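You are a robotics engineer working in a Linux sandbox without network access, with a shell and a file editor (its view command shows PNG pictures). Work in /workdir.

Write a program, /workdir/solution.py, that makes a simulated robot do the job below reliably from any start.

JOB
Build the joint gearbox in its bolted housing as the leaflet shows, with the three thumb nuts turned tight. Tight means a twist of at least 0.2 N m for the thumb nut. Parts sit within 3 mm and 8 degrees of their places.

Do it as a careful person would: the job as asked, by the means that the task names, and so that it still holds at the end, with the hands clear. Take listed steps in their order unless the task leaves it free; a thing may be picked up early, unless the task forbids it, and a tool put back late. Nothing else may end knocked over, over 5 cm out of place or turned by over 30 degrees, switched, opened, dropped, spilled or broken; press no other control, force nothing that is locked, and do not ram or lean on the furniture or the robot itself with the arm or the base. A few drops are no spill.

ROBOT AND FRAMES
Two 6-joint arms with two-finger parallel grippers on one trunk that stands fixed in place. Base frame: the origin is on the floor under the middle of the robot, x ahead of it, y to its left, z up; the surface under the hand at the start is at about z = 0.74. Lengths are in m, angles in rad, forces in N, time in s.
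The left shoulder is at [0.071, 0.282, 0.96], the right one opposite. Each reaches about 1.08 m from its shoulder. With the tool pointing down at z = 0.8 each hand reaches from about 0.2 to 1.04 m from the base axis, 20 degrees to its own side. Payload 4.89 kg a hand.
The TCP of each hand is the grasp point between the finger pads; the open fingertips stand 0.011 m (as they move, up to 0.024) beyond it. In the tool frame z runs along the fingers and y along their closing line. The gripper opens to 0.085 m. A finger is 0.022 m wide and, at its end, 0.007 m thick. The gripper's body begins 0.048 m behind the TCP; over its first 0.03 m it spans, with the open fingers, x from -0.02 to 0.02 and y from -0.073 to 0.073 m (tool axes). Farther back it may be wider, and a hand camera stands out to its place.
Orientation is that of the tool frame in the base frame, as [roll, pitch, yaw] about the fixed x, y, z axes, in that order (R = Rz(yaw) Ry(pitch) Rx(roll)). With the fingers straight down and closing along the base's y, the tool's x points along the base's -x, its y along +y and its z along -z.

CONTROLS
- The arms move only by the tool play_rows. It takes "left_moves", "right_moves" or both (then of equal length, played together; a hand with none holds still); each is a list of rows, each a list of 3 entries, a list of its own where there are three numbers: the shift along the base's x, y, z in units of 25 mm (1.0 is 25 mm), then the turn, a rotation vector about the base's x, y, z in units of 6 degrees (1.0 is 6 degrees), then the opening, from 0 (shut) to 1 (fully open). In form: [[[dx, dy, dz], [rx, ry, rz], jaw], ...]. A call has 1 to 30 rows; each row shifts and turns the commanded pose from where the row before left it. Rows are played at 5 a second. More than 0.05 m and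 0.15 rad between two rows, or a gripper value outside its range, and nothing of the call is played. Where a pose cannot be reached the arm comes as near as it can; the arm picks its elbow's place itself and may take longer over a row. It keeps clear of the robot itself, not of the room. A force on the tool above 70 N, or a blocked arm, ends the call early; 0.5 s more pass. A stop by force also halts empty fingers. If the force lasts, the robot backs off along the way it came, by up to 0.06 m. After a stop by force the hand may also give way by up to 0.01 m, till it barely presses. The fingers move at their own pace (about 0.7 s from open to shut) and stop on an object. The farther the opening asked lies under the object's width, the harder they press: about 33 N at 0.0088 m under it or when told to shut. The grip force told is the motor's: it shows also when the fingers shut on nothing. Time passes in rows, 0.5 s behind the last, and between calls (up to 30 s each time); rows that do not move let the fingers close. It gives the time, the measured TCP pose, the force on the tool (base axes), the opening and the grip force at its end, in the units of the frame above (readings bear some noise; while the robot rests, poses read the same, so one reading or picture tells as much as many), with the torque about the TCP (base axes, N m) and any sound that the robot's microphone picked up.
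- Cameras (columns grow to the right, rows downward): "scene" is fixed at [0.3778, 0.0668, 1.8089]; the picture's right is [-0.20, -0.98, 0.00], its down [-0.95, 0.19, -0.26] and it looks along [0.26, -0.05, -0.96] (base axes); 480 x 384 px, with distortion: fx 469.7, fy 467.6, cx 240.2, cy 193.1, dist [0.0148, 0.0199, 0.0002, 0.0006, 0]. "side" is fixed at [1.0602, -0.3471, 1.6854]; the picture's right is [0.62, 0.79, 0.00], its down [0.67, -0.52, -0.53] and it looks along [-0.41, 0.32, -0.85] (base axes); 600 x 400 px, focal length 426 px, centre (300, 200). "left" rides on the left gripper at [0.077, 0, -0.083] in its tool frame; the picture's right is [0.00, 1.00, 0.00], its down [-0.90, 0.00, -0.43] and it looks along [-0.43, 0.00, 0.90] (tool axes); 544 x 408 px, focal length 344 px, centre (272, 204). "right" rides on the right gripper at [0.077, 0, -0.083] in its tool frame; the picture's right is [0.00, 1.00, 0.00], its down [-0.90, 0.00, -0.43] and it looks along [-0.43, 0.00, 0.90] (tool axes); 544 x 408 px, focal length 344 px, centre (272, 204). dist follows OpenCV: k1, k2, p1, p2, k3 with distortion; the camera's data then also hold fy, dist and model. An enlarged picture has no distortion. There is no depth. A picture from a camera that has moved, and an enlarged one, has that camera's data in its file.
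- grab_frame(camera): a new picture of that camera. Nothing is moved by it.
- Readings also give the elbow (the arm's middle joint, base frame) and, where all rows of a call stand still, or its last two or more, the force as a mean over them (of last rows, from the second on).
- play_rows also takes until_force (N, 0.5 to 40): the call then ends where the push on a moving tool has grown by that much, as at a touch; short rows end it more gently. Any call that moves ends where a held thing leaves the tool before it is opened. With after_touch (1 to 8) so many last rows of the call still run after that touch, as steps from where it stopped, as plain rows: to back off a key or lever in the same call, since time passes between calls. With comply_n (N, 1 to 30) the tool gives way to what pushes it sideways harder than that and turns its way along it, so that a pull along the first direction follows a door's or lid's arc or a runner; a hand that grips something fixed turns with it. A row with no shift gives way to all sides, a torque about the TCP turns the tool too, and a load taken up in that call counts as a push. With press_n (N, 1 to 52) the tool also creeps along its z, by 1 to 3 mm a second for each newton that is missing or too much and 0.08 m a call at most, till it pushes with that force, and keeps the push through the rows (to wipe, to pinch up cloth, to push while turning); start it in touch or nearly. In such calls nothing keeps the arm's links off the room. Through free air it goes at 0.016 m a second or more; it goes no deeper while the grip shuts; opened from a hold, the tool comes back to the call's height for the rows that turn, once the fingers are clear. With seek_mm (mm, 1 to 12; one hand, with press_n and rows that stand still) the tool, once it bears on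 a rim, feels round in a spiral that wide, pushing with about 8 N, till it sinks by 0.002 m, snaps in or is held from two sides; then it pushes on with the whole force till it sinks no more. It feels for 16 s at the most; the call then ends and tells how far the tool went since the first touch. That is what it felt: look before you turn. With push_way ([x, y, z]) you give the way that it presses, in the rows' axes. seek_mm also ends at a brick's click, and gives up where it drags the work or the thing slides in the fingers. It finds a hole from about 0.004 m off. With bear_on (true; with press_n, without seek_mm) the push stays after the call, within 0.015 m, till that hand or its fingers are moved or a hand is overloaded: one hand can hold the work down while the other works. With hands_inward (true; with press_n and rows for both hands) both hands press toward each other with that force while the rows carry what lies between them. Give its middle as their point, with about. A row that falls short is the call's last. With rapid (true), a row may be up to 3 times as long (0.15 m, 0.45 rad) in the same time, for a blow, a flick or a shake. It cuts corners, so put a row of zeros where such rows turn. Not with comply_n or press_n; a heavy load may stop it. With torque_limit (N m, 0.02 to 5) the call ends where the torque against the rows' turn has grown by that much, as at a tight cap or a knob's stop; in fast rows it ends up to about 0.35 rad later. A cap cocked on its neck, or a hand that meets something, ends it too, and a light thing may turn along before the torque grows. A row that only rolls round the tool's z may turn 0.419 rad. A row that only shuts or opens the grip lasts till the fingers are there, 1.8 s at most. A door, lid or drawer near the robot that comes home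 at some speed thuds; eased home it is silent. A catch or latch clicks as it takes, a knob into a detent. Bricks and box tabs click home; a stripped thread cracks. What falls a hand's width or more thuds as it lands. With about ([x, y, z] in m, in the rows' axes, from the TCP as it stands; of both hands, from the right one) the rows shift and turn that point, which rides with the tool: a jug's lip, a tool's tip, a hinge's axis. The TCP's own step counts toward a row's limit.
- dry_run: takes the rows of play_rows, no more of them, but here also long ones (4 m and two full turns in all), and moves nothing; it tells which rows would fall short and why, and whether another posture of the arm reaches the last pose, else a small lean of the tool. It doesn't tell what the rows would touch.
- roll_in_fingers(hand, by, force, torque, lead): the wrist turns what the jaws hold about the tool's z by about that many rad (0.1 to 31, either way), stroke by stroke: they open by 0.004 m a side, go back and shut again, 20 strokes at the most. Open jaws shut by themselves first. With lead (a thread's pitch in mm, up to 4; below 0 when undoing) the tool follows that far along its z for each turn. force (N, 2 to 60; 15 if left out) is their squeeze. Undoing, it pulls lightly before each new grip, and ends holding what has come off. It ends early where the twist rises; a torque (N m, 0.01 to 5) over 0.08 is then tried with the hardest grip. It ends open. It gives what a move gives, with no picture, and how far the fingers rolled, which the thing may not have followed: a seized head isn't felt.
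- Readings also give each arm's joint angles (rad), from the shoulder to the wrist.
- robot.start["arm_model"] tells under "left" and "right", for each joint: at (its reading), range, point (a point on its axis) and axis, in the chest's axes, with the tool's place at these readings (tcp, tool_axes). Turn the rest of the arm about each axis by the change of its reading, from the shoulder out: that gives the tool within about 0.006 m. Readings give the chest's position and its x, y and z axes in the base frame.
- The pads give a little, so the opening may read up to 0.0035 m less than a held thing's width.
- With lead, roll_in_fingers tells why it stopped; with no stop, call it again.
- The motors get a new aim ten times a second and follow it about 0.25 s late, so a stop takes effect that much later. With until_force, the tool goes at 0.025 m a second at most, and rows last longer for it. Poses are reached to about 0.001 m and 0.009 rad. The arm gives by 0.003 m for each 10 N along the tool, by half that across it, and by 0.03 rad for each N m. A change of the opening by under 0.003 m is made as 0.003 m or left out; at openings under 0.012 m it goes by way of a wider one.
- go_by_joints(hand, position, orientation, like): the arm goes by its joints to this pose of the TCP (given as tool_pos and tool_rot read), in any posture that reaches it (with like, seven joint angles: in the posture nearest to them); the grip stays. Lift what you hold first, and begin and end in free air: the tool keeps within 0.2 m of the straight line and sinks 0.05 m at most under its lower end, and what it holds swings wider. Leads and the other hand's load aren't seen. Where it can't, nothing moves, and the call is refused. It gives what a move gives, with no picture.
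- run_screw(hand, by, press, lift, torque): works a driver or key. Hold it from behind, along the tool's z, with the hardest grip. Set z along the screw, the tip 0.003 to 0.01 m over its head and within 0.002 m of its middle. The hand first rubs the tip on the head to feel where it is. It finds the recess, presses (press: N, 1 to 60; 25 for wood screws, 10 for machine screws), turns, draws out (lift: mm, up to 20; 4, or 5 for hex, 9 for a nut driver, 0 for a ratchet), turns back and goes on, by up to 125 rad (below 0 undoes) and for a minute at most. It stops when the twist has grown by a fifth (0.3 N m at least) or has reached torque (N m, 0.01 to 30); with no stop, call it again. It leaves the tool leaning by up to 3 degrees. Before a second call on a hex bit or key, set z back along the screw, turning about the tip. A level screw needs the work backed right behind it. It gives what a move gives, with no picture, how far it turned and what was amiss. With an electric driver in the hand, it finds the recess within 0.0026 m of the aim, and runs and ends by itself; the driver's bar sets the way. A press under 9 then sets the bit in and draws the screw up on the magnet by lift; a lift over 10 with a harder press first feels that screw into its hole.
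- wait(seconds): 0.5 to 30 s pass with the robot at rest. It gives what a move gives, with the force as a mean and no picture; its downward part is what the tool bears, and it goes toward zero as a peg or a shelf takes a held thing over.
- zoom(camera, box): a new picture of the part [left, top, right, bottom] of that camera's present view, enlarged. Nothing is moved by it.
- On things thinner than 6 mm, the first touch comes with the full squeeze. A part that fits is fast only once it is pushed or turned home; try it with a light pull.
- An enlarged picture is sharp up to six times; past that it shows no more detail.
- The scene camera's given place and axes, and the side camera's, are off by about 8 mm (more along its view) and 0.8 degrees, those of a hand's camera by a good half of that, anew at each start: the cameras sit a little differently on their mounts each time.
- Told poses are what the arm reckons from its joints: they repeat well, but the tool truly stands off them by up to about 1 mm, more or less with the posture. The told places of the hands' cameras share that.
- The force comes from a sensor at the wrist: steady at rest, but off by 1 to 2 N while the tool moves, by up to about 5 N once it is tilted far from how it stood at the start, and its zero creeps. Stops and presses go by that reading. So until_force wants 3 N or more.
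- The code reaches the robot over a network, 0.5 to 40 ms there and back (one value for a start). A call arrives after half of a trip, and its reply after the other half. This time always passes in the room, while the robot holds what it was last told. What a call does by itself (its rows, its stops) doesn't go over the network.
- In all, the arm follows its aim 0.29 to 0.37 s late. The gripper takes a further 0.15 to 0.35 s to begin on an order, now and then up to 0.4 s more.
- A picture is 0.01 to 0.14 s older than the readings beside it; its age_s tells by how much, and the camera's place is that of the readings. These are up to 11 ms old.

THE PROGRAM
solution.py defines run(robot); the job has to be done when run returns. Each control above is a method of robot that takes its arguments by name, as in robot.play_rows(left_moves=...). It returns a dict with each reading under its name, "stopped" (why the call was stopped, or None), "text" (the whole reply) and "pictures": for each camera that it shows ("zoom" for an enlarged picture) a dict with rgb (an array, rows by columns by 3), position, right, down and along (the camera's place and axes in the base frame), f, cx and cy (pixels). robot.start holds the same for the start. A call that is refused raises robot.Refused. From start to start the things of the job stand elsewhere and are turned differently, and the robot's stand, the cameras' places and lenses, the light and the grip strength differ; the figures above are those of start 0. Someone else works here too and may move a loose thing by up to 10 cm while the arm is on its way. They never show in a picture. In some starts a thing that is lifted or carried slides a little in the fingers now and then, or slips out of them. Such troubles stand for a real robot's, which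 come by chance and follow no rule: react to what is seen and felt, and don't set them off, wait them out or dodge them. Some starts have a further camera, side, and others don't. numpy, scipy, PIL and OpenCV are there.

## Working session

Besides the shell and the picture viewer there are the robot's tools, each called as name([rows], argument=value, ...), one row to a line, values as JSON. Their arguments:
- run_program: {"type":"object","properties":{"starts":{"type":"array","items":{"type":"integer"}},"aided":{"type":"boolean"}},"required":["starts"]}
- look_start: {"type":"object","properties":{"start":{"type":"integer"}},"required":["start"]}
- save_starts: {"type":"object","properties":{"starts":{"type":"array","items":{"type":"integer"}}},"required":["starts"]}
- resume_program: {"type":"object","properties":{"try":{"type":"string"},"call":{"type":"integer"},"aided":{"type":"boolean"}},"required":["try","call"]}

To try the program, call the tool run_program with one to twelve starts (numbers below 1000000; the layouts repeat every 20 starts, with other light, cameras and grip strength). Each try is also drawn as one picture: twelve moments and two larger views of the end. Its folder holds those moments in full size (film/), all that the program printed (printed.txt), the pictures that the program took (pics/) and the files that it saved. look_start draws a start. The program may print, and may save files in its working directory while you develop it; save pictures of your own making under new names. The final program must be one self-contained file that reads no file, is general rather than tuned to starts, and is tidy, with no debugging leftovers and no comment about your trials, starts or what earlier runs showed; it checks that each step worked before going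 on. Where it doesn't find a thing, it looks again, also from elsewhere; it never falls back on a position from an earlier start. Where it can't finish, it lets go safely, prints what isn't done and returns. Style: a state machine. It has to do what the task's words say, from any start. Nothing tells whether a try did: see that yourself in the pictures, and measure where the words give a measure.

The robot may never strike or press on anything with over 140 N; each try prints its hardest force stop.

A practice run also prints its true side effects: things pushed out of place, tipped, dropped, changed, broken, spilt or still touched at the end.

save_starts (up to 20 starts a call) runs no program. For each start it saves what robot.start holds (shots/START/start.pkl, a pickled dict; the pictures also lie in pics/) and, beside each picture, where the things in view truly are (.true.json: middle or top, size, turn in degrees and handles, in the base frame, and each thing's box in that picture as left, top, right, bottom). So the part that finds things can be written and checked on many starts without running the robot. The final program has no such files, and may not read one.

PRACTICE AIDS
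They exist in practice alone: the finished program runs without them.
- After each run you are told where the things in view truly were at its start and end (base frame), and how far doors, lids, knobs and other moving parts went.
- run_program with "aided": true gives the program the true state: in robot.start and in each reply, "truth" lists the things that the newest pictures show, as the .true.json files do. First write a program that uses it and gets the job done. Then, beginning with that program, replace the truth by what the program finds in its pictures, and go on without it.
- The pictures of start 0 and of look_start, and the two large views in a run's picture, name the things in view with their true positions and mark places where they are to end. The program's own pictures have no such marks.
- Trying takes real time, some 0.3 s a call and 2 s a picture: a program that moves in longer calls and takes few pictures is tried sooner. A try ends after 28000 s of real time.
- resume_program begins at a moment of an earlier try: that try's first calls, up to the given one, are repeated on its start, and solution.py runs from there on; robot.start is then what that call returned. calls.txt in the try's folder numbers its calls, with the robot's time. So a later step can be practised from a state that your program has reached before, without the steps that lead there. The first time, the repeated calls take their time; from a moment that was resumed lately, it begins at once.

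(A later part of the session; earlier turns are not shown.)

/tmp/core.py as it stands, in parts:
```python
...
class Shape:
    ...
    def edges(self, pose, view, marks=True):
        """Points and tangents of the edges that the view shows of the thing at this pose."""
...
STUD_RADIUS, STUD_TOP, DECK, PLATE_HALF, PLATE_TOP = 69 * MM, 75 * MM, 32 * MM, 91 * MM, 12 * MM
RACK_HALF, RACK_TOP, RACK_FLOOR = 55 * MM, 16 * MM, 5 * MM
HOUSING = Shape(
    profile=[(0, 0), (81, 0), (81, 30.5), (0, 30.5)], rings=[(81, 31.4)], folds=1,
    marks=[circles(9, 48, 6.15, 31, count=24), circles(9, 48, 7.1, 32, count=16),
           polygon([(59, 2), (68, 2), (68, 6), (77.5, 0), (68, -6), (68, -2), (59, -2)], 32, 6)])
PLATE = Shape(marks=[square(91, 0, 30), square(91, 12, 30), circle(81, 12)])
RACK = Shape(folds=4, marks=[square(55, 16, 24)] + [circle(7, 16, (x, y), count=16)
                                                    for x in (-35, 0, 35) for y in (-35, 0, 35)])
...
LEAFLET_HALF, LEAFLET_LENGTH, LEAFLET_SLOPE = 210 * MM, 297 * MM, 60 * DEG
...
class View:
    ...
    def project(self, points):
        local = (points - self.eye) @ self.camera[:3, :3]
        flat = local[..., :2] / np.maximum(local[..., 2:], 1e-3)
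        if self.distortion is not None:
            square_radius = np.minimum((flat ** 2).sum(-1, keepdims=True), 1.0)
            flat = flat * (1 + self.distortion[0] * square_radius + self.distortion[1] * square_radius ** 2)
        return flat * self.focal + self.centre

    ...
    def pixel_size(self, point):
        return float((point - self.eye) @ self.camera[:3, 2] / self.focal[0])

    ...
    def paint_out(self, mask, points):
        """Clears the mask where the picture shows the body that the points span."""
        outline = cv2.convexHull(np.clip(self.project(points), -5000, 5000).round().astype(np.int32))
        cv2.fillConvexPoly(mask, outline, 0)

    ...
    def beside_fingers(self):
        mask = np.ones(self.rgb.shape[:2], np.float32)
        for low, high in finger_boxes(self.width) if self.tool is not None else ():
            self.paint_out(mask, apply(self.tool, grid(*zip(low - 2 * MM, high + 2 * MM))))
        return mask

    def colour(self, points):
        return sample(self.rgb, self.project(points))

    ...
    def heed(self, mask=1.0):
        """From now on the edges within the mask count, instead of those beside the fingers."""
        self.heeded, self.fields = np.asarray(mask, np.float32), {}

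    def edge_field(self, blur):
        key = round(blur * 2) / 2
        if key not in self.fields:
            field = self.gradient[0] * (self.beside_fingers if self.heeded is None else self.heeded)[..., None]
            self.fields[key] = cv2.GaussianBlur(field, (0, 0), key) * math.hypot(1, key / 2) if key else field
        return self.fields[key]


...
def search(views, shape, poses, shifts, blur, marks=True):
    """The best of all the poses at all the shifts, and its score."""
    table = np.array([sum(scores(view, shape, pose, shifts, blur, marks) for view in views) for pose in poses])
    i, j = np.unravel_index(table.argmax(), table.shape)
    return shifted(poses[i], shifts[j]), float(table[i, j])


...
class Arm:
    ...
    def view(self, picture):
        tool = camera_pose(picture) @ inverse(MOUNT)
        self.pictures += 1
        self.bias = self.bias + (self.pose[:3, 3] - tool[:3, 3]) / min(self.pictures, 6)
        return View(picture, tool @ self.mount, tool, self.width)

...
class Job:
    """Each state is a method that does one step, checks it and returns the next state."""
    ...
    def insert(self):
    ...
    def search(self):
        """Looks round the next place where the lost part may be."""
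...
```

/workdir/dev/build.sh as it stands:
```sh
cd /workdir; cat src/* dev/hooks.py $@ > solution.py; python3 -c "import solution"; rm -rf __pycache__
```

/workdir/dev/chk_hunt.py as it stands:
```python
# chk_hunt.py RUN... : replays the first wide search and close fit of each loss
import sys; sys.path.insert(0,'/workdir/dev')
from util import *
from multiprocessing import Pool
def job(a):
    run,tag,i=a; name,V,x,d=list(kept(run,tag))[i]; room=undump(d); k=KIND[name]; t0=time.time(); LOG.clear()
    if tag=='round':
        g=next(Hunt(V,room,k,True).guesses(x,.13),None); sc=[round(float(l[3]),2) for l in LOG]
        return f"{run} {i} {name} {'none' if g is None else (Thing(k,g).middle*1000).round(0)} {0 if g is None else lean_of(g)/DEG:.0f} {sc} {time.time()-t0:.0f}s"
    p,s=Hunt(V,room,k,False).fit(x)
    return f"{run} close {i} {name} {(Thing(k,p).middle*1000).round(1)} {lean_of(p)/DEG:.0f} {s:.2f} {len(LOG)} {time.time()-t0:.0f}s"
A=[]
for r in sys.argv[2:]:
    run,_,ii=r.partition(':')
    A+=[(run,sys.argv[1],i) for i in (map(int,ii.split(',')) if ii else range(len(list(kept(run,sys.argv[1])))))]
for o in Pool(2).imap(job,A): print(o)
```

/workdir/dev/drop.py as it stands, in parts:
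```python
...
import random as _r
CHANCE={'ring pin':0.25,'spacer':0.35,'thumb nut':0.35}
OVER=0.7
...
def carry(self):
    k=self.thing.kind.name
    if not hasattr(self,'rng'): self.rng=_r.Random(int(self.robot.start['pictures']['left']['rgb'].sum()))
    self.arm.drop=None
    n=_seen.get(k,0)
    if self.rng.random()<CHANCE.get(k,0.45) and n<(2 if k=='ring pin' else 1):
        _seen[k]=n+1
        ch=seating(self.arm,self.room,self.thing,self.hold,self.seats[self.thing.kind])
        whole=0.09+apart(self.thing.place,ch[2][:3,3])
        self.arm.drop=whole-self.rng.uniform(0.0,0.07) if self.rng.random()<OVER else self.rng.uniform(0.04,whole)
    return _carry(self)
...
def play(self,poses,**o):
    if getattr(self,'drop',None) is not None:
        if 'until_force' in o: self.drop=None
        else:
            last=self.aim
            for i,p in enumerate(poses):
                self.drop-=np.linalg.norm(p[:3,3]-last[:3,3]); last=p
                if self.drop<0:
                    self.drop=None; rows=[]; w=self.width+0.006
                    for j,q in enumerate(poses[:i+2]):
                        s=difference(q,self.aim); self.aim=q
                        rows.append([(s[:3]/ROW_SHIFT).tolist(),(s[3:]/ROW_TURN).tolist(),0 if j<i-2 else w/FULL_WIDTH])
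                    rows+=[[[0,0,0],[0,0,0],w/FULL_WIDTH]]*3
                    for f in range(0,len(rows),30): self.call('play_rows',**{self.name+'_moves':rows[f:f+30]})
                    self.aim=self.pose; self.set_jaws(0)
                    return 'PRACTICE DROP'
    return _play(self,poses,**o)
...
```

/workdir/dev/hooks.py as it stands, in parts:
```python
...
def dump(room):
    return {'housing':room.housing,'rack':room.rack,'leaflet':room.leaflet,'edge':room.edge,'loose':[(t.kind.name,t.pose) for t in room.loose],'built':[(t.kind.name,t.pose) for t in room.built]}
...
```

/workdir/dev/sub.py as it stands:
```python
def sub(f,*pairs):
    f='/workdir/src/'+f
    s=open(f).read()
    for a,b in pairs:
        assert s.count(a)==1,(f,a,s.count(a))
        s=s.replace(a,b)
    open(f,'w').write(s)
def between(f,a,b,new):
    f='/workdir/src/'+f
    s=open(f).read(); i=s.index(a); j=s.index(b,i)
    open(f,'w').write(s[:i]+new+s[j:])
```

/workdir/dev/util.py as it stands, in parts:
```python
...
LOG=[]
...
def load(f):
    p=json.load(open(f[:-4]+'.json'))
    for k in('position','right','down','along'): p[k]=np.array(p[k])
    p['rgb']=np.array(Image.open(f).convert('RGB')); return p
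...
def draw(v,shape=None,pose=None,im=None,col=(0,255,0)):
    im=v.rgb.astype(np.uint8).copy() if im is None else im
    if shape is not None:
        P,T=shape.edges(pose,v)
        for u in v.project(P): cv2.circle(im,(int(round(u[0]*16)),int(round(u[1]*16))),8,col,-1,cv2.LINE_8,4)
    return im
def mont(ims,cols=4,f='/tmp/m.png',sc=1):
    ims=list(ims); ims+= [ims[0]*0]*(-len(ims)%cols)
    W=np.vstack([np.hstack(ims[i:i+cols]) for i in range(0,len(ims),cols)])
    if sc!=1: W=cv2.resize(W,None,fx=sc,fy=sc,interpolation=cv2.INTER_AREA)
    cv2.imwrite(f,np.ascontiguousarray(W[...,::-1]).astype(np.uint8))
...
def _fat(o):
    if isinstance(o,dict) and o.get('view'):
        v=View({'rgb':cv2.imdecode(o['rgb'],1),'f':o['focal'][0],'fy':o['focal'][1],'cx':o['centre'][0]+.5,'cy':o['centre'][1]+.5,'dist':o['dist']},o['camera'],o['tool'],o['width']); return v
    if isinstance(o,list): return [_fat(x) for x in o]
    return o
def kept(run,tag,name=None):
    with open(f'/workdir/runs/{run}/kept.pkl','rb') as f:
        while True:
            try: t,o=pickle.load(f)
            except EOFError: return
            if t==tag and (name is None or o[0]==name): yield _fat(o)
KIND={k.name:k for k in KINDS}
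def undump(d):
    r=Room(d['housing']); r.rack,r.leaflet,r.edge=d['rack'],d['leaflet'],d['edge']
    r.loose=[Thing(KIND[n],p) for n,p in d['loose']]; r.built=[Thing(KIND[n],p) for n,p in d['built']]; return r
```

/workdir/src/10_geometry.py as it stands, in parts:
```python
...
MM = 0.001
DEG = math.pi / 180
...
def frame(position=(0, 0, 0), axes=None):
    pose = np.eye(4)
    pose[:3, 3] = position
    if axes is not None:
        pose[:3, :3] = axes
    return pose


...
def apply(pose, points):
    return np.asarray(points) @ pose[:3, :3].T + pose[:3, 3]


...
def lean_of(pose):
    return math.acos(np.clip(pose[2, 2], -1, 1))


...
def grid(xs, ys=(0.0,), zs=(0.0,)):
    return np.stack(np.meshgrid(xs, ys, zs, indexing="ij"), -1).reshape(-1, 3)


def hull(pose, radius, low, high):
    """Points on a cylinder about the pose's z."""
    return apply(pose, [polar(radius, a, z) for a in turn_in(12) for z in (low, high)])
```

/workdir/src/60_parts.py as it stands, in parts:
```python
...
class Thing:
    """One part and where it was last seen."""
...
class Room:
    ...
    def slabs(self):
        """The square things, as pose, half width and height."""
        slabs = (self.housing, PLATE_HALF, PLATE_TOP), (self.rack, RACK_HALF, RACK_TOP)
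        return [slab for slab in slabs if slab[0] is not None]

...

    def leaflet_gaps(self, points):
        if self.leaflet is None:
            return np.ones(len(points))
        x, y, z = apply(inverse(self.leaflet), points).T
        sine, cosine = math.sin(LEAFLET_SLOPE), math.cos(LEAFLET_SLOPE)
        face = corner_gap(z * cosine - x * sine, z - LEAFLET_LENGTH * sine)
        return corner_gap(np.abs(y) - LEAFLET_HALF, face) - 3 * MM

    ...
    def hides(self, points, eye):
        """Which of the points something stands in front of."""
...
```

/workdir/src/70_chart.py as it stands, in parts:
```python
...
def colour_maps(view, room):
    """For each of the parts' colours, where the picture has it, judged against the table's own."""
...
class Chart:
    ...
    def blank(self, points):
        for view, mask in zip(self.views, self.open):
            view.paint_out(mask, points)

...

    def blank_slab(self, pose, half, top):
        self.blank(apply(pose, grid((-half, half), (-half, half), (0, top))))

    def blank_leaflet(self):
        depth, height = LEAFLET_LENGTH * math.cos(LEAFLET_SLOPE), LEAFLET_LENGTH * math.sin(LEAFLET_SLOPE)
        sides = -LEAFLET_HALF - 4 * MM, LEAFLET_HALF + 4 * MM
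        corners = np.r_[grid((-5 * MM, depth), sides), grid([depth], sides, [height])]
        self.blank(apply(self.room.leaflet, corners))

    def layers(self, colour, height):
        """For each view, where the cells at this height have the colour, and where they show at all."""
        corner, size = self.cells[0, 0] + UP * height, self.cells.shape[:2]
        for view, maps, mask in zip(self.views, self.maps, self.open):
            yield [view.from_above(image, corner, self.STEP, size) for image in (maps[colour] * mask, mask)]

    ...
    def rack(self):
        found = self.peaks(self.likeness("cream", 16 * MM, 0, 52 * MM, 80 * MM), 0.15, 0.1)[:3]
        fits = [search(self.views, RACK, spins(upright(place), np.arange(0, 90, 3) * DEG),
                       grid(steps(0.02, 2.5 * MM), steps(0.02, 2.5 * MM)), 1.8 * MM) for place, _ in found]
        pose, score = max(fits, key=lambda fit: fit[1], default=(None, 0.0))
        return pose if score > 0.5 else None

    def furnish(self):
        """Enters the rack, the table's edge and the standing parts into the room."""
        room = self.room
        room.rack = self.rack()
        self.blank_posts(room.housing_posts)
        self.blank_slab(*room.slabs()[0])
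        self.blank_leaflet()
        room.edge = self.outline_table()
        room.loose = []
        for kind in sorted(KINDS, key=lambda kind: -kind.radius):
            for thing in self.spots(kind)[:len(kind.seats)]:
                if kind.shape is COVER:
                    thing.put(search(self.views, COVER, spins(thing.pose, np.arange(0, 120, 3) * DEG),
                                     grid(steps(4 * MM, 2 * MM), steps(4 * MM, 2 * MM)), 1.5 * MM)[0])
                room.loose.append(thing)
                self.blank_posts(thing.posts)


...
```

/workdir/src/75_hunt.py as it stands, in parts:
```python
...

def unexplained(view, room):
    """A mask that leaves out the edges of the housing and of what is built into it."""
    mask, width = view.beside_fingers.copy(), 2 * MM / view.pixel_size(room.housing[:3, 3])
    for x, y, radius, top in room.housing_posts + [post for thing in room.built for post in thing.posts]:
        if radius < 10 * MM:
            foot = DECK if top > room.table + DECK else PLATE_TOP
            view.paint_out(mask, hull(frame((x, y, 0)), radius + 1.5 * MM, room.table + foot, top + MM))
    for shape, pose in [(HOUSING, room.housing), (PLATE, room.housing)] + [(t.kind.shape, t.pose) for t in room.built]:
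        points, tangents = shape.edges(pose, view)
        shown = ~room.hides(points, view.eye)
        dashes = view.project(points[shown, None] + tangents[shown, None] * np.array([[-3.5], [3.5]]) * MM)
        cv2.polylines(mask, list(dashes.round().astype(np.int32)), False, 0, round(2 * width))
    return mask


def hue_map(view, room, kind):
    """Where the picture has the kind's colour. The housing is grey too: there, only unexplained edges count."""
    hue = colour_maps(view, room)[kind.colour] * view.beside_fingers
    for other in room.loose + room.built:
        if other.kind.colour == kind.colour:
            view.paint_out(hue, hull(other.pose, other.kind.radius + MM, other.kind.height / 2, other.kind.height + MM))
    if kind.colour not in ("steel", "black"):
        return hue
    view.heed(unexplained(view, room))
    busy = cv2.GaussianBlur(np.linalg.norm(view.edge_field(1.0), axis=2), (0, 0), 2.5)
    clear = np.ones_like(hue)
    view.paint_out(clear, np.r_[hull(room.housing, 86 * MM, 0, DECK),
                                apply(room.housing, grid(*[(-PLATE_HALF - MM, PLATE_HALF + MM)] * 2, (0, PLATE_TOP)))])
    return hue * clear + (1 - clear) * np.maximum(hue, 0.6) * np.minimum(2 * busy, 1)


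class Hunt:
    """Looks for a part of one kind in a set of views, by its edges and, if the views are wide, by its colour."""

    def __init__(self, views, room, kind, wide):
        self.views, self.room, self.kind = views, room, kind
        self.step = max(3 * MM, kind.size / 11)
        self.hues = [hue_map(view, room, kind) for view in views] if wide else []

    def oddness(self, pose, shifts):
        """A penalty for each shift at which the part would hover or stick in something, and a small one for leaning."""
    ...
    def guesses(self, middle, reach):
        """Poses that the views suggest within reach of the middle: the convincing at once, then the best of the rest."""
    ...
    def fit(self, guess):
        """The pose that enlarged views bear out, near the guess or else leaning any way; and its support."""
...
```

View /tmp/m.png

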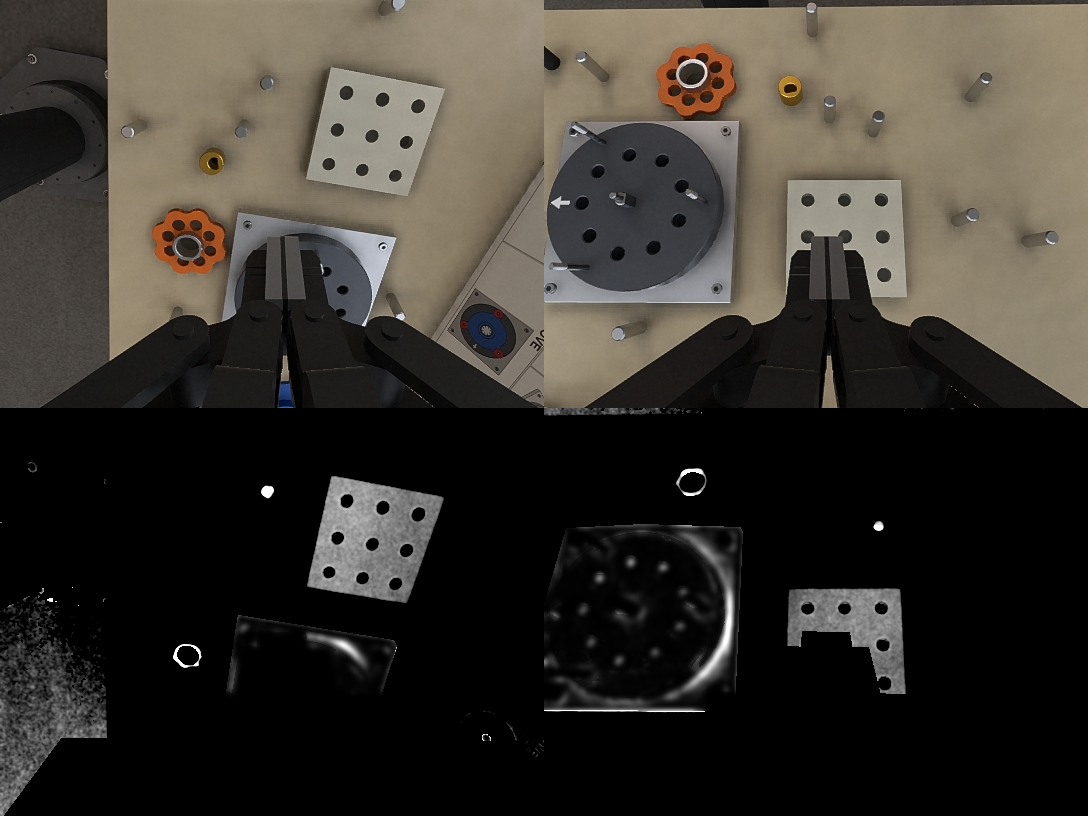

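```bash
cd /workdir && export OMP_NUM_THREADS=1 && python3 - <<'E'
import sys; sys.path.insert(0,'dev')
from sub import *
between('75_hunt.py','def unexplained','class Hunt','''def unexplained(view, room):
    """A mask that leaves out the leaflet, the loose parts and the edges of the housing, its contents and the rack."""
    mask, width = view.beside_fingers.copy(), 2 * MM / view.pixel_size(room.housing[:3, 3])
    view.paint_out(mask, room.leaflet_corners())
    for x, y, radius, top in [post for thing in room.loose for post in thing.posts]:
        view.paint_out(mask, hull(frame((x, y, 0)), radius + 2 * MM, room.table, top + MM))
    for x, y, radius, top in room.housing_posts + [post for thing in room.built for post in thing.posts]:
        if radius < 10 * MM:
            foot = DECK if top > room.table + DECK else PLATE_TOP
            view.paint_out(mask, hull(frame((x, y, 0)), radius + 1.5 * MM, room.table + foot, top + MM))
    known = [(HOUSING, room.housing), (PLATE, room.housing), (RACK, room.rack)]
    for shape, pose in known + [(thing.kind.shape, thing.pose) for thing in room.built]:
        if pose is not None:
            points, tangents = shape.edges(pose, view)
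            shown = ~room.hides(points, view.eye)
            dashes = view.project(points[shown, None] + tangents[shown, None] * np.array([[-3.5], [3.5]]) * MM)
            cv2.polylines(mask, list(dashes.round().astype(np.int32)), False, 0, round(2 * width))
    return mask


def hue_map(view, room, kind):
    """Where the picture has the kind's colour.

    Steel mirrors what is round it, and the housing and the rack are grey too: so unexplained edges count as well.
    """
    hue = colour_maps(view, room)[kind.colour] * view.beside_fingers
    for other in room.loose + room.built:
        if other.kind.colour == kind.colour:
            view.paint_out(hue, hull(other.pose, other.kind.radius + MM, other.kind.height / 2, other.kind.height + MM))
    if kind.colour not in ("steel", "black"):
        return hue
    view.heed(unexplained(view, room))
    busy = np.minimum(2 * cv2.GaussianBlur(np.linalg.norm(view.edge_field(1.0), axis=2), (0, 0), 2.5), 1)
    clear = np.ones_like(hue)
    view.paint_out(clear, np.r_[hull(room.housing, 86 * MM, 0, DECK), box(room.housing, PLATE_HALF + 3 * MM, PLATE_TOP)])
    if room.rack is not None:
        view.paint_out(clear, box(room.rack, RACK_HALF + 3 * MM, RACK_TOP))
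    return np.maximum(hue * clear, np.maximum(hue, 0.6) * busy)


''')
sub('10_geometry.py',('''def hull(pose''','''def box(pose, half, height):
    """The corners of a square block that stands on the pose's origin."""
    return apply(pose, grid((-half, half), (-half, half), (0, height)))


def hull(pose'''))
between('70_chart.py','    def blank_slab','    def layers','')
sub('70_chart.py',('''        self.blank_slab(*room.slabs()[0])
        self.blank_leaflet()
''','''        self.blank(box(room.housing, PLATE_HALF, PLATE_TOP))
        self.blank(room.leaflet_corners())
'''))
sub('60_parts.py',('''    def leaflet_gaps(self''','''    def leaflet_corners(self):
        depth, height = LEAFLET_LENGTH * math.cos(LEAFLET_SLOPE), LEAFLET_LENGTH * math.sin(LEAFLET_SLOPE)
        sides = -LEAFLET_HALF - 4 * MM, LEAFLET_HALF + 4 * MM
        return apply(self.leaflet, np.r_[grid((-5 * MM, depth), sides), grid([depth], sides, [height])])

    def leaflet_gaps(self'''))
E
cat > dev/chk_all.py <<'E'
# all labelled wide searches: rank of the first guess at the place that the close fit found
import sys; sys.path.insert(0,'/workdir/dev')
from util import *
from multiprocessing import Pool
CACHE='/workdir/data/labels.pkl'
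def entries(run):
    with open(f'/workdir/runs/{run}/kept.pkl','rb') as f:
        while True:
            try: yield pickle.load(f)
            except EOFError: return
def label(run):
    out=[];n=-1;last=None
    from util import _fat
    for t,o in entries(run):
        if t=='round': n+=1; last=n
        if t=='close' and last is not None:
            name,W,p,d=_fat(o); k=KIND[name]; q,s=Hunt(W,undump(d),k,False).fit(p)
            if s>.6: out.append((run,last,Thing(k,q).middle,lean_of(q)/DEG)); last=None
    return out
def job(a):
    run,i,m,lean=a; name,V,x,d=list(kept(run,'round'))[i]; room=undump(d); k=KIND[name]; t0=time.time(); LOG.clear(); rank=None
    for n,g in enumerate(Hunt(V,room,k,True).guesses(x,.13)):
        if np.linalg.norm(Thing(k,g).middle-m)<0.015: rank=n; break
    return f"{run} {i} {name[:6]} lean {lean:.0f} z {m[2]*1000:.0f} rank {rank} {[round(float(l[3]),2) for l in LOG]} {time.time()-t0:.0f}s"
L=pickle.load(open(CACHE,'rb')) if os.path.exists(CACHE) else {}
new=[r for r in sys.argv[2:] if r not in L]
for r,o in zip(new,Pool(2).map(label,new)): L[r]=o
pickle.dump(L,open(CACHE,'wb'))
A=[a for r in (sys.argv[2:] or L) for a in L[r]]
import re
names={r:[e[0] for t,e in entries(r) if t=='round'] for r in set(a[0] for a in A)}
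for o in Pool(2).imap(job,[a for a in A if re.search(sys.argv[1],names[a[0]][a[1]])]): print(o)
E
python3 dev/chk_all.py "pin|spacer|flange" 014_start21 014_start22 016_start22 017_start23 017_start24 017_start26 020_start3 020_start12 020_start17; python3 dev/chk_hunt.py round 014_start20:0,1 017_start25:0,1,2,4
```

```text
014_start21 0 ring p lean 0 z 792 rank 0 [1.03] 7s
014_start21 3 output lean 1 z 765 rank 0 [1.67] 17s
014_start21 4 spacer lean 90 z 756 rank 0 [0.79, 0.46, 0.47, 0.47, 0.47, 0.46, 0.37, 0.46, 0.46, 0.45] 43s
014_start22 0 ring p lean 90 z 746 rank 0 [1.19] 6s
014_start22 1 ring p lean 90 z 746 rank 0 [1.21] 6s
016_start22 0 ring p lean 91 z 746 rank 0 [1.27] 6s
016_start22 1 ring p lean 90 z 746 rank 0 [1.2] 6s
016_start22 2 ring p lean 90 z 746 rank 0 [1.24] 6s
016_start22 3 ring p lean 91 z 746 rank 0 [1.22] 7s
017_start23 0 ring p lean 90 z 747 rank 0 [1.28] 6s
017_start23 1 ring p lean 90 z 747 rank 0 [1.05] 4s
017_start23 3 spacer lean 0 z 767 rank 0 [1.48] 6s
017_start24 0 ring p lean 0 z 772 rank 0 [0.92, 0.64, 0.57, 0.48, 0.75, 0.42, 0.48, 0.48, 0.39, 0.67] 53s
017_start24 1 ring p lean 90 z 746 rank 0 [1.31] 6s
017_start24 2 spacer lean 0 z 755 rank 0 [1.66] 5s
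017_start26 0 ring p lean 90 z 747 rank 0 [1.27] 6s
017_start26 1 ring p lean 91 z 759 rank 0 [1.15] 6s
017_start26 2 ring p lean 90 z 747 rank 0 [1.14] 6s
020_start3 0 ring p lean 0 z 760 rank 0 [1.28] 6s
020_start3 3 output lean 0 z 764 rank 0 [1.6] 15s
020_start3 4 spacer lean 0 z 754 rank 0 [1.81] 5s
020_start12 0 ring p lean 0 z 760 rank 0 [1.16] 6s
020_start12 3 output lean 0 z 765 rank 0 [1.52] 15s
020_start12 4 spacer lean 0 z 754 rank 0 [1.8] 5s
020_start17 0 ring p lean 0 z 760 rank 0 [1.21] 6s
020_start17 3 output lean 0 z 764 rank 0 [1.57] 15s
020_start17 4 spacer lean 0 z 754 rank 0 [1.85] 5s
014_start20 0 ring pin [637. 120. 748.] 90 [1.24] 6s
014_start20 1 ring pin [577.  51. 756.] 90 [1.13] 6s
017_start25 0 ring pin [747. 102. 757.] 90 [1.02] 6s
017_start25 1 ring pin [822.   9. 745.] 87 [1.35] 5s
017_start25 2 ring pin [600. 159. 746.] 90 [1.19] 6s
017_start25 4 spacer [ 752. -108.  756.] 0 [1.54] 5s
```

```bash
cd /workdir && python3 - <<'E'
s=open('dev/drop.py').read()
s=s.replace("if self.rng.random()<CHANCE.get(k,0.45) and n<(2 if k=='ring pin' else 1):","if self.rng.random()<(CHANCE.get(k,0.6) if k!='ring pin' else 0.0 if len(self.room.built)<5 else 0.4) and n<(2 if k=='ring pin' else 1):")
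s=s.replace("'thumb nut':0.35","'thumb nut':0.5").replace("uniform(0.0,0.07)","uniform(0.0,0.05)")
s=s.replace("        if 'until_force' in o: self.drop=None","        if 'until_force' in o or self.opening>0: self.drop=None")
s+='''
_rec=Job.recover
def recover(self):
    self.arm.drop=None
    return _rec(self)
Job.recover=recover
'''
open('dev/drop.py','w').write(s)
E
cat > dev/lg.sh <<'E'
# lg.sh run : the recovery lines of a log
awk '/^TROUBLE/{p=1} /^merit/{p=0} p||/^SEEK|^survey/' /workdir/runs/$1/log.txt | grep -v "^guess\|^fit\|^sight\|^down\|^grip\|^SEEK\|^survey\|${2:-^zzz}" | sed 's/np.float64//g; s/array//g; s/\([0-9]\.[0-9][0-9]\)[0-9]*/\1/g; s/  */ /g; s/([[][^]]*])//g; s/ring //; s/stopped in row//; s/; the commanded.*//' | cut -c1-110
E
sh dev/build.sh dev/drop.py
```

```text
(no output)
```

run_program(starts=[27,28,29,30])

```text
start 27: the program ran to its end; ended at 2318 s after 1173 calls; force stops 0; side effects: none; picture: runs/021_start27/film.png
truly, at the start (base frame, m): ring pin middle [0.802, -0.053, 0.76], turned -143.0 degrees; ring pin middle [0.606, 0.105, 0.76], turned 56.0 degrees; ring pin middle [0.746, 0.271, 0.76], turned 175.0 degrees; ring pin middle [0.859, 0.178, 0.76], turned -141.0 degrees; ring pin middle [0.863, 0.265, 0.76], turned -111.0 degrees; ring pin middle [0.643, 0.323, 0.76], turned -3.0 degrees; ring pin middle [0.512, -0.064, 0.76], turned 167.0 degrees; ring pin middle [0.537, 0.109, 0.76], turned -27.0 degrees; ring pin middle [0.794, 0.285, 0.76], turned -108.0 degrees; cam middle [0.615, 0.059, 0.75], turned 89.0 degrees; lobed disc middle [0.591, 0.216, 0.749], turned 79.0 degrees; output flange middle [0.606, -0.521, 0.764], turned 67.0 degrees; gearbox cover middle [0.724, -0.255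, 0.749], turned -60.0 degrees; spacer middle [0.573, -0.121, 0.754], turned 161.0 degrees; spacer middle [0.516, -0.487, 0.754], turned 138.0 degrees; spacer middle [0.776, -0.424, 0.754], turned 6.0 degrees
truly, at the end (base frame, m): ring pin middle [0.653, -0.058, 0.78], turned -63.0 degrees; ring pin middle [0.684, -0.005, 0.78], turned 96.0 degrees; ring pin middle [0.742, -0.026, 0.78], turned 155.0 degrees; ring pin middle [0.731, -0.087, 0.78], turned 142.0 degrees; ring pin middle [0.7, -0.098, 0.78], turned -141.0 degrees; ring pin middle [0.716, -0.005, 0.78], turned -33.0 degrees; ring pin middle [0.669, -0.087, 0.78], turned 177.0 degrees; ring pin middle [0.658, -0.026, 0.78], turned -37.0 degrees; ring pin middle [0.748, -0.058, 0.78], turned -148.0 degrees; cam middle [0.7, -0.053, 0.782], turned -90.0 degrees; lobed disc middle [0.649, 0.171, 0.751], turned -23.0 degrees; output flange middle [0.606, -0.521, 0.764], turned 67.0 degrees; gearbox cover middle [0.724, -0.255, 0.749], turned -60.0 degrees; spacer middle [0.573, -0.121, 0.754], turned 161.0 degrees; spacer middle [0.516, -0.487, 0.754], turned 138.0 degrees; spacer middle [0.776, -0.424, 0.754], turned 6.0 degrees
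Trouble in carry: PRACTICE DROP
Trouble in carry: PRACTICE DROP
Trouble in carry: PRACTICE DROP
Trouble in pick: the lobed disc is not where it was
Trouble in pick: the lobed disc is not where it was
Trouble in pick: the fingers missed the lobed disc
Trouble in pick: the lobed disc is not where it was
Trouble in pick: the lobed disc is not where it was
Trouble in pick: the lobed disc is not where it was
Trouble in pick: the lobed disc is not where it was
Trouble in pick: the lobed disc is not where it was
Trouble in pick: the fingers missed the lobed disc
Trouble in pick: the lobed disc is not where it was
Trouble in pick: the lobed disc is not where it was
Trouble in pick: the lobed disc is not where it was
Trouble in pick: the lobed disc is not where it was
Trouble in pick: the lobed disc is not where it was
Trouble in pick: the lobed disc is not where it was
Trouble in pick: the lobed disc is not where it was
Trouble in pick: the lobed disc is not where it was
Trouble in pick: the lobed disc is not where it was
Trouble in pick: the lobed disc is not where it was
Trouble in pick: the lobed disc is not where it was
Trouble in pick: the lobed disc is not where it was
Trouble in pick: the lobed disc is not where it was
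Trouble in pick: the lobed disc is not where it was
Trouble in pick: the lobed disc is not where it was
Trouble in pick: the lobed disc is not where it was
Trouble in pick: the lobed disc is not where it was
Trouble in pick: the lobed disc is not where it was
Not fitted: 1 x lobed disc, 1 x output flange, 3 x spacer, 1 x gearbox cover, 3 x thumb nut

start 28: the program ran to its end; ended at 1380 s after 572 calls; force stops 0; side effects: none; picture: runs/021_start28/film.png
truly, at the start (base frame, m): ring pin middle [0.485, 0.449, 0.76], turned 39.0 degrees; ring pin middle [0.448, 0.278, 0.76], turned -169.0 degrees; ring pin middle [0.395, 0.242, 0.76], turned 143.0 degrees; ring pin middle [0.374, 0.175, 0.76], turned -146.0 degrees; ring pin middle [0.521, 0.039, 0.76], turned 110.0 degrees; ring pin middle [0.619, 0.41, 0.76], turned 180.0 degrees; ring pin middle [0.391, 0.295, 0.76], turned -98.0 degrees; ring pin middle [0.516, 0.499, 0.76], turned -180.0 degrees; ring pin middle [0.317, 0.334, 0.76], turned -67.0 degrees; cam middle [0.288, 0.196, 0.75], turned -159.0 degrees; lobed disc middle [0.308, 0.476, 0.749], turned 82.0 degrees; output flange middle [0.38, -0.103, 0.764], turned -128.0 degrees; gearbox cover middle [0.525, -0.065, 0.749], turned 84.0 degrees; spacer middle [0.324, 0.129, 0.754], turned 62.0 degrees; spacer middle [0.377, -0.228, 0.754], turned -123.0 degrees; spacer middle [0.561, -0.314, 0.754], turned -175.0 degrees
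truly, at the end (base frame, m): ring pin middle [0.547, 0.142, 0.78], turned -22.0 degrees; ring pin middle [0.542, 0.174, 0.78], turned -178.0 degrees; ring pin middle [0.516, 0.195, 0.78], turned 133.0 degrees; ring pin middle [0.469, 0.113, 0.78], turned -146.0 degrees; ring pin middle [0.453, 0.142, 0.78], turned 60.0 degrees; ring pin middle [0.531, 0.113, 0.78], turned -171.0 degrees; ring pin middle [0.484, 0.195, 0.78], turned -79.0 degrees; ring pin middle [0.5, 0.102, 0.78], turned 130.0 degrees; ring pin middle [0.459, 0.174, 0.78], turned -97.0 degrees; cam middle [0.5, 0.147, 0.782], turned -90.0 degrees; lobed disc middle [0.501, 0.147, 0.781], turned -180.0 degrees; output flange middle [0.5, 0.15, 0.798], turned -90.0 degrees; gearbox cover middle [0.51, 0.143, 0.809], turned 150.0 degrees; spacer middle [0.44, 0.115, 0.786], turned 121.0 degrees; spacer middle [0.56, 0.115, 0.786], turned -173.0 degrees; spacer middle [0.5, 0.219, 0.786], turned 84.0 degrees
Trouble in carry: PRACTICE DROP
Trouble in pick: the spacer is not where it was
Trouble in carry: PRACTICE DROP
The gearbox is built, and its thumb nuts are tight.

start 29: the program ran to its end; ended at 2174 s after 1089 calls; force stops 0; side effects: none; picture: runs/021_start29/film.png
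truly, at the start (base frame, m): ring pin middle [0.709, 0.186, 0.76], turned 37.0 degrees; ring pin middle [0.446, 0.262, 0.76], turned -55.0 degrees; ring pin middle [0.736, 0.226, 0.76], turned 155.0 degrees; ring pin middle [0.458, 0.102, 0.76], turned -15.0 degrees; ring pin middle [0.638, 0.426, 0.76], turned 122.0 degrees; ring pin middle [0.457, 0.192, 0.76], turned -75.0 degrees; ring pin middle [0.547, 0.201, 0.76], turned -101.0 degrees; ring pin middle [0.786, 0.108, 0.76], turned 146.0 degrees; ring pin middle [0.599, 0.455, 0.76], turned -50.0 degrees; cam middle [0.528, 0.314, 0.75], turned -55.0 degrees; lobed disc middle [0.51, 0.453, 0.749], turned 59.0 degrees; output flange middle [0.603, -0.227, 0.764], turned -90.0 degrees; gearbox cover middle [0.567, -0.072, 0.749], turned -156.0 degrees; spacer middle [0.435, -0.153, 0.754], turned 77.0 degrees; spacer middle [0.489, -0.256, 0.754], turned -36.0 degrees; spacer middle [0.512, -0.214, 0.754], turned -68.0 degrees
truly, at the end (base frame, m): ring pin middle [0.553, 0.091, 0.78], turned -41.0 degrees; ring pin middle [0.558, 0.124, 0.78], turned -65.0 degrees; ring pin middle [0.647, 0.092, 0.78], turned 116.0 degrees; ring pin middle [0.569, 0.063, 0.78], turned -15.0 degrees; ring pin middle [0.641, 0.124, 0.78], turned 92.0 degrees; ring pin middle [0.584, 0.145, 0.78], turned -41.0 degrees; ring pin middle [0.6, 0.052, 0.78], turned -108.0 degrees; ring pin middle [0.631, 0.063, 0.78], turned -170.0 degrees; ring pin middle [0.616, 0.145, 0.78], turned -90.0 degrees; cam middle [0.6, 0.097, 0.782], turned -90.0 degrees; lobed disc middle [0.634, 0.224, 0.754], turned 13.0 degrees; output flange middle [0.603, -0.227, 0.764], turned -90.0 degrees; gearbox cover middle [0.567, -0.072, 0.749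], turned -156.0 degrees; spacer middle [0.435, -0.153, 0.754], turned 77.0 degrees; spacer middle [0.489, -0.256, 0.754], turned -36.0 degrees; spacer middle [0.512, -0.214, 0.754], turned -68.0 degrees
Trouble in carry: PRACTICE DROP
Trouble in carry: PRACTICE DROP
Trouble in carry: PRACTICE DROP
Trouble in pick: the lobed disc is not where it was
Trouble in pick: the lobed disc is not where it was
Trouble in pick: the lobed disc is not where it was
Trouble in pick: the lobed disc is not where it was
Trouble in pick: the lobed disc is not where it was
Trouble in pick: the lobed disc is not where it was
Trouble in pick: the lobed disc is not where it was
Trouble in pick: the lobed disc is not where it was
Trouble in pick: the lobed disc is not where it was
Trouble in pick: the lobed disc is not where it was
Trouble in pick: the lobed disc is not where it was
Trouble in pick: the lobed disc is not where it was
Trouble in pick: the lobed disc is not where it was
Trouble in pick: the lobed disc is not where it was
Trouble in pick: the lobed disc is not where it was
Trouble in pick: the lobed disc is not where it was
Trouble in pick: the lobed disc is not where it was
Trouble in pick: the lobed disc is not where it was
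Trouble in pick: the lobed disc is not where it was
Trouble in pick: the lobed disc is not where it was
Trouble in pick: the fingers missed the lobed disc
Trouble in pick: the lobed disc is not where it was
Trouble in pick: the lobed disc is not where it was
Trouble in pick: the lobed disc is not where it was
Trouble in pick: the lobed disc is not where it was
Trouble in pick: the lobed disc is not where it was
Trouble in pick: the lobed disc is not where it was
Trouble in pick: the lobed disc is not where it was
Not fitted: 1 x lobed disc, 1 x output flange, 3 x spacer, 1 x gearbox cover, 3 x thumb nut

start 30: the program ran to its end; ended at 1675 s after 962 calls; force stops 0; side effects: none; picture: runs/021_start30/film.png
truly, at the start (base frame, m): ring pin middle [0.517, 0.174, 0.76], turned -172.0 degrees; ring pin middle [0.504, -0.134, 0.76], turned 150.0 degrees; ring pin middle [0.601, -0.007, 0.76], turned 163.0 degrees; ring pin middle [0.548, 0.146, 0.76], turned -65.0 degrees; ring pin middle [0.513, 0.028, 0.76], turned 56.0 degrees; ring pin middle [0.559, 0.209, 0.76], turned -85.0 degrees; ring pin middle [0.823, 0.183, 0.76], turned 18.0 degrees; ring pin middle [0.625, 0.105, 0.76], turned 147.0 degrees; ring pin middle [0.587, 0.217, 0.76], turned -98.0 degrees; cam middle [0.758, 0.332, 0.75], turned 44.0 degrees; lobed disc middle [0.536, 0.342, 0.749], turned -99.0 degrees; output flange middle [0.607, -0.346, 0.764], turned -16.0 degrees; gearbox cover middle [0.752, -0.17, 0.749], turned 84.0 degrees; spacer middle [0.558, 0.082, 0.754], turned -59.0 degrees; spacer middle [0.522, -0.298, 0.754], turned 138.0 degrees; spacer middle [0.759, -0.321, 0.754], turned 41.0 degrees
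truly, at the end (base frame, m): ring pin middle [0.659, 0.024, 0.78], turned 178.0 degrees; ring pin middle [0.7, -0.048, 0.78], turned 6.0 degrees; ring pin middle [0.731, -0.037, 0.78], turned 171.0 degrees; ring pin middle [0.684, 0.045, 0.78], turned -30.0 degrees; ring pin middle [0.669, -0.037, 0.78], turned 56.0 degrees; ring pin middle [0.716, 0.045, 0.78], turned -97.0 degrees; ring pin middle [0.748, -0.008, 0.78], turned -12.0 degrees; ring pin middle [0.653, -0.009, 0.78], turned 136.0 degrees; ring pin middle [0.741, 0.024, 0.78], turned -109.0 degrees; cam middle [0.78, 0.18, 0.752], turned -180.0 degrees; lobed disc middle [0.536, 0.342, 0.749], turned -99.0 degrees; output flange middle [0.607, -0.346, 0.764], turned -16.0 degrees; gearbox cover middle [0.752, -0.17, 0.749], turned 84.0 degrees; spacer middle [0.558, 0.082, 0.754], turned -59.0 degrees; spacer middle [0.522, -0.298, 0.754], turned 138.0 degrees; spacer middle [0.759, -0.321, 0.754], turned 41.0 degrees
Trouble in carry: PRACTICE DROP
Trouble in carry: PRACTICE DROP
Trouble in insert: stopped in row 5 (left hand): the held thing left the tool; the commanded pose is now the measured one
Trouble in search: stopped in row 2 (left hand): the held thing left the tool; the commanded pose is now the measured one
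Trouble in pick: the fingers missed the ring pin
Trouble in carry: PRACTICE DROP
Trouble in examine: out of reach
The cam is nowhere to be seen.
Not fitted: 1 x cam, 1 x lobed disc, 1 x output flange, 3 x spacer, 1 x gearbox cover, 3 x thumb nut
```

```bash
cd /workdir && export OMP_NUM_THREADS=1; for n in 27 29 30; do echo == $n; sh dev/lg.sh 021_start$n | head -$((n==30?44:26)); done; cat > /tmp/a.py <<'E'
import sys; sys.path.insert(0,'/workdir/dev')
from util import *
ims=[]
for run,k in (('021_start27','lobed disc'),('021_start29','lobed disc'),('021_start30','cam')):
    name,V,x,d=list(kept(run,'close',k))[0]
    ims+=[draw(w,KIND[k].shape,x) for w in V[1:4:2]]+[draw(list(kept(run,'round',k))[0][1][1])]
mont(ims,3,sc=.8)
E
python3 /tmp/a.py
```

```text
== 27
TROUBLE 323.7 carry PRACTICE DROP
search pin [ 0.73 -0.09 0.74] 5
examine [820.9 25.75 746.17] 90.63 0.76
fetch [('left', True, (6.24), (0.01), (0.00), )]
aside [ 583.17 -200.01 745.99] 90.0
search pin [ 0.6 -0.21 0.74] 5
examine [ 601.45 -207.06 745.97] 89.92 0.79
fetch [('right', True, (17.19), (0.01), (0.00), )]
aside [ 600.49 -210.01 779.99] 180.0
TROUBLE 466.2 carry PRACTICE DROP
search pin [ 0.71 -0.1 0.74] 5
examine [ 638.97 -160.24 745.46] 90.11 0.85
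fetch [('right', True, (5.63), (0.04), (0.00), )]
aside [ 600.49 -230.01 745.99] 90.0
search pin [ 0.6 -0.21 0.74] 5
examine [ 599.53 -209.7 745.94] 90.11 0.78
fetch [('right', True, (16.72), (0.01), (0.00), )]
aside [ 600.49 -210.01 739.99] 0.0
TROUBLE 693.0 carry PRACTICE DROP
search lobed disc [ 0.7 -0.05 0.74] 5
search lobed disc [ 0.7 -0.05 0.74] 5
search lobed disc [ 0.53 -0.05 0.74] 5
search lobed disc [ 0.7 -0.25 0.74] 5
search lobed disc [0.7 0.15 0.74] 5
examine [648.79 164.14 760.37] 6.69 0.57
fetch [('left', True, (18.53), (0.03), (0.00), )]
== 29
TROUBLE 288.0 carry PRACTICE DROP
search pin [0.65 0.09 0.74] 5
examine [670.33 127.62 792.49] 0.08 0.97
fetch [('left', True, (18.84), (0.01), (0.00), )]
aside [679.79 -99.84 740.79] 0.0
TROUBLE 462.3 carry PRACTICE DROP
search cam [0.6 0.1 0.74] 5
examine [592.11 114.17 785.13] 89.82 0.93
fetch [('left', True, (12.38), (0.02), (0.00), )]
aside [479.79 260.16 740.79] 0.0
TROUBLE 594.4 carry PRACTICE DROP
search lobed disc [0.6 0.1 0.74] 5
examine [633.61 223.61 762.99] 2.65 0.52
fetch [('left', True, (17.96), (0.03), (0.00), )]
TROUBLE 647.4 pick the lobed disc is not where it was
search lobed disc [0.63 0.22 0.74] 5
examine [633.47 223.66 763.13] 2.65 0.53
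fetch [('left', True, (17.98), (0.03), (0.00), )]
TROUBLE 703.9 pick the lobed disc is not where it was
search lobed disc [0.63 0.22 0.74] 5
examine [633.48 223.62 763.07] 2.66 0.54
fetch [('left', True, (17.95), (0.03), (0.00), )]
TROUBLE 761.0 pick the lobed disc is not where it was
search lobed disc [0.63 0.22 0.74] 5
examine [633.46 223.58 762.97] 2.58 0.53
fetch [('left', True, (17.96), (0.03), (0.00), )]
== 30
TROUBLE 258.5 carry PRACTICE DROP
search pin [ 0.68 -0.06 0.74] 5
examine [566.17 -99.03 746.5 ] 89.78 0.82
fetch [('left', True, (17.15), (0.01), (0.00), )]
aside [559.93 -80.15 740.17] 0.0
TROUBLE 411.6 carry PRACTICE DROP
search pin [ 0.73 -0.04 0.74] 5
examine [735.24 -6.57 777.8 ] 90.02 0.84
fetch [('left', True, (3.38), (0.04), (0.00), )]
aside [779.93 179.85 746.17] 90.0
search pin [0.78 0.16 0.74] 5
examine [782.07 159.45 747.87] 89.39 0.43
examine [719.83 85.39 750.99] 87.89 0.3
examine [705.47 85.54 751.47] 79.47 0.22
search pin [0.7 0.2 0.74] 5
examine [778.84 159.13 745.25] 89.79 0.8
fetch [('left', True, (10.43), (0.04), (0.00), )]
aside [779.93 179.85 746.17] 90.0
search pin [0.78 0.16 0.74] 5
examine [782.78 159.78 747.17] 87.1 0.31
examine [720.12 84.57 752.86] 74.83 0.11
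examine [715.51 85.43 751.32] 91.23 0.3
search pin [0.7 0.2 0.74] 5
examine [778.91 159.23 745.45] 90.04 0.79
fetch [('left', True, (10.44), (0.04), (0.00), )]
aside [779.93 179.85 746.17] 90.0
search pin [0.78 0.16 0.74] 5
examine [778.84 159.07 745.59] 90.08 0.78
fetch [('left', True, (10.44), (0.04), (0.00), )]
aside [779.93 139.85 746.17] 90.0
search pin [0.78 0.16 0.74] 5
examine [779.83 159.72 745.82] 89.97 0.76
fetch [('left', True, (16.78), (0.01), (0.00), )]
aside [779.93 159.85 780.17] 180.0
TROUBLE 909.7 insert  5 (left hand): the held thing left the tool
TROUBLE 910.6 search  2 (left hand): the held thing left the tool
search pin [ 0.7 -0. 0.74] 5
examine [732.76 -40.52 779.41] 10.44 0.86
fetch [('left', True, (14.49), (0.01), (0.00), )]
TROUBLE 974.1 pick the fingers missed the pin
search pin [ 0.73 -0.04 0.74] 5
examine [732.57 -40.96 779.52] 10.48 0.84
fetch [('left', True, (14.60), (0.01), (0.00), )]
aside [779.93 159.85 740.17] 0.0
```

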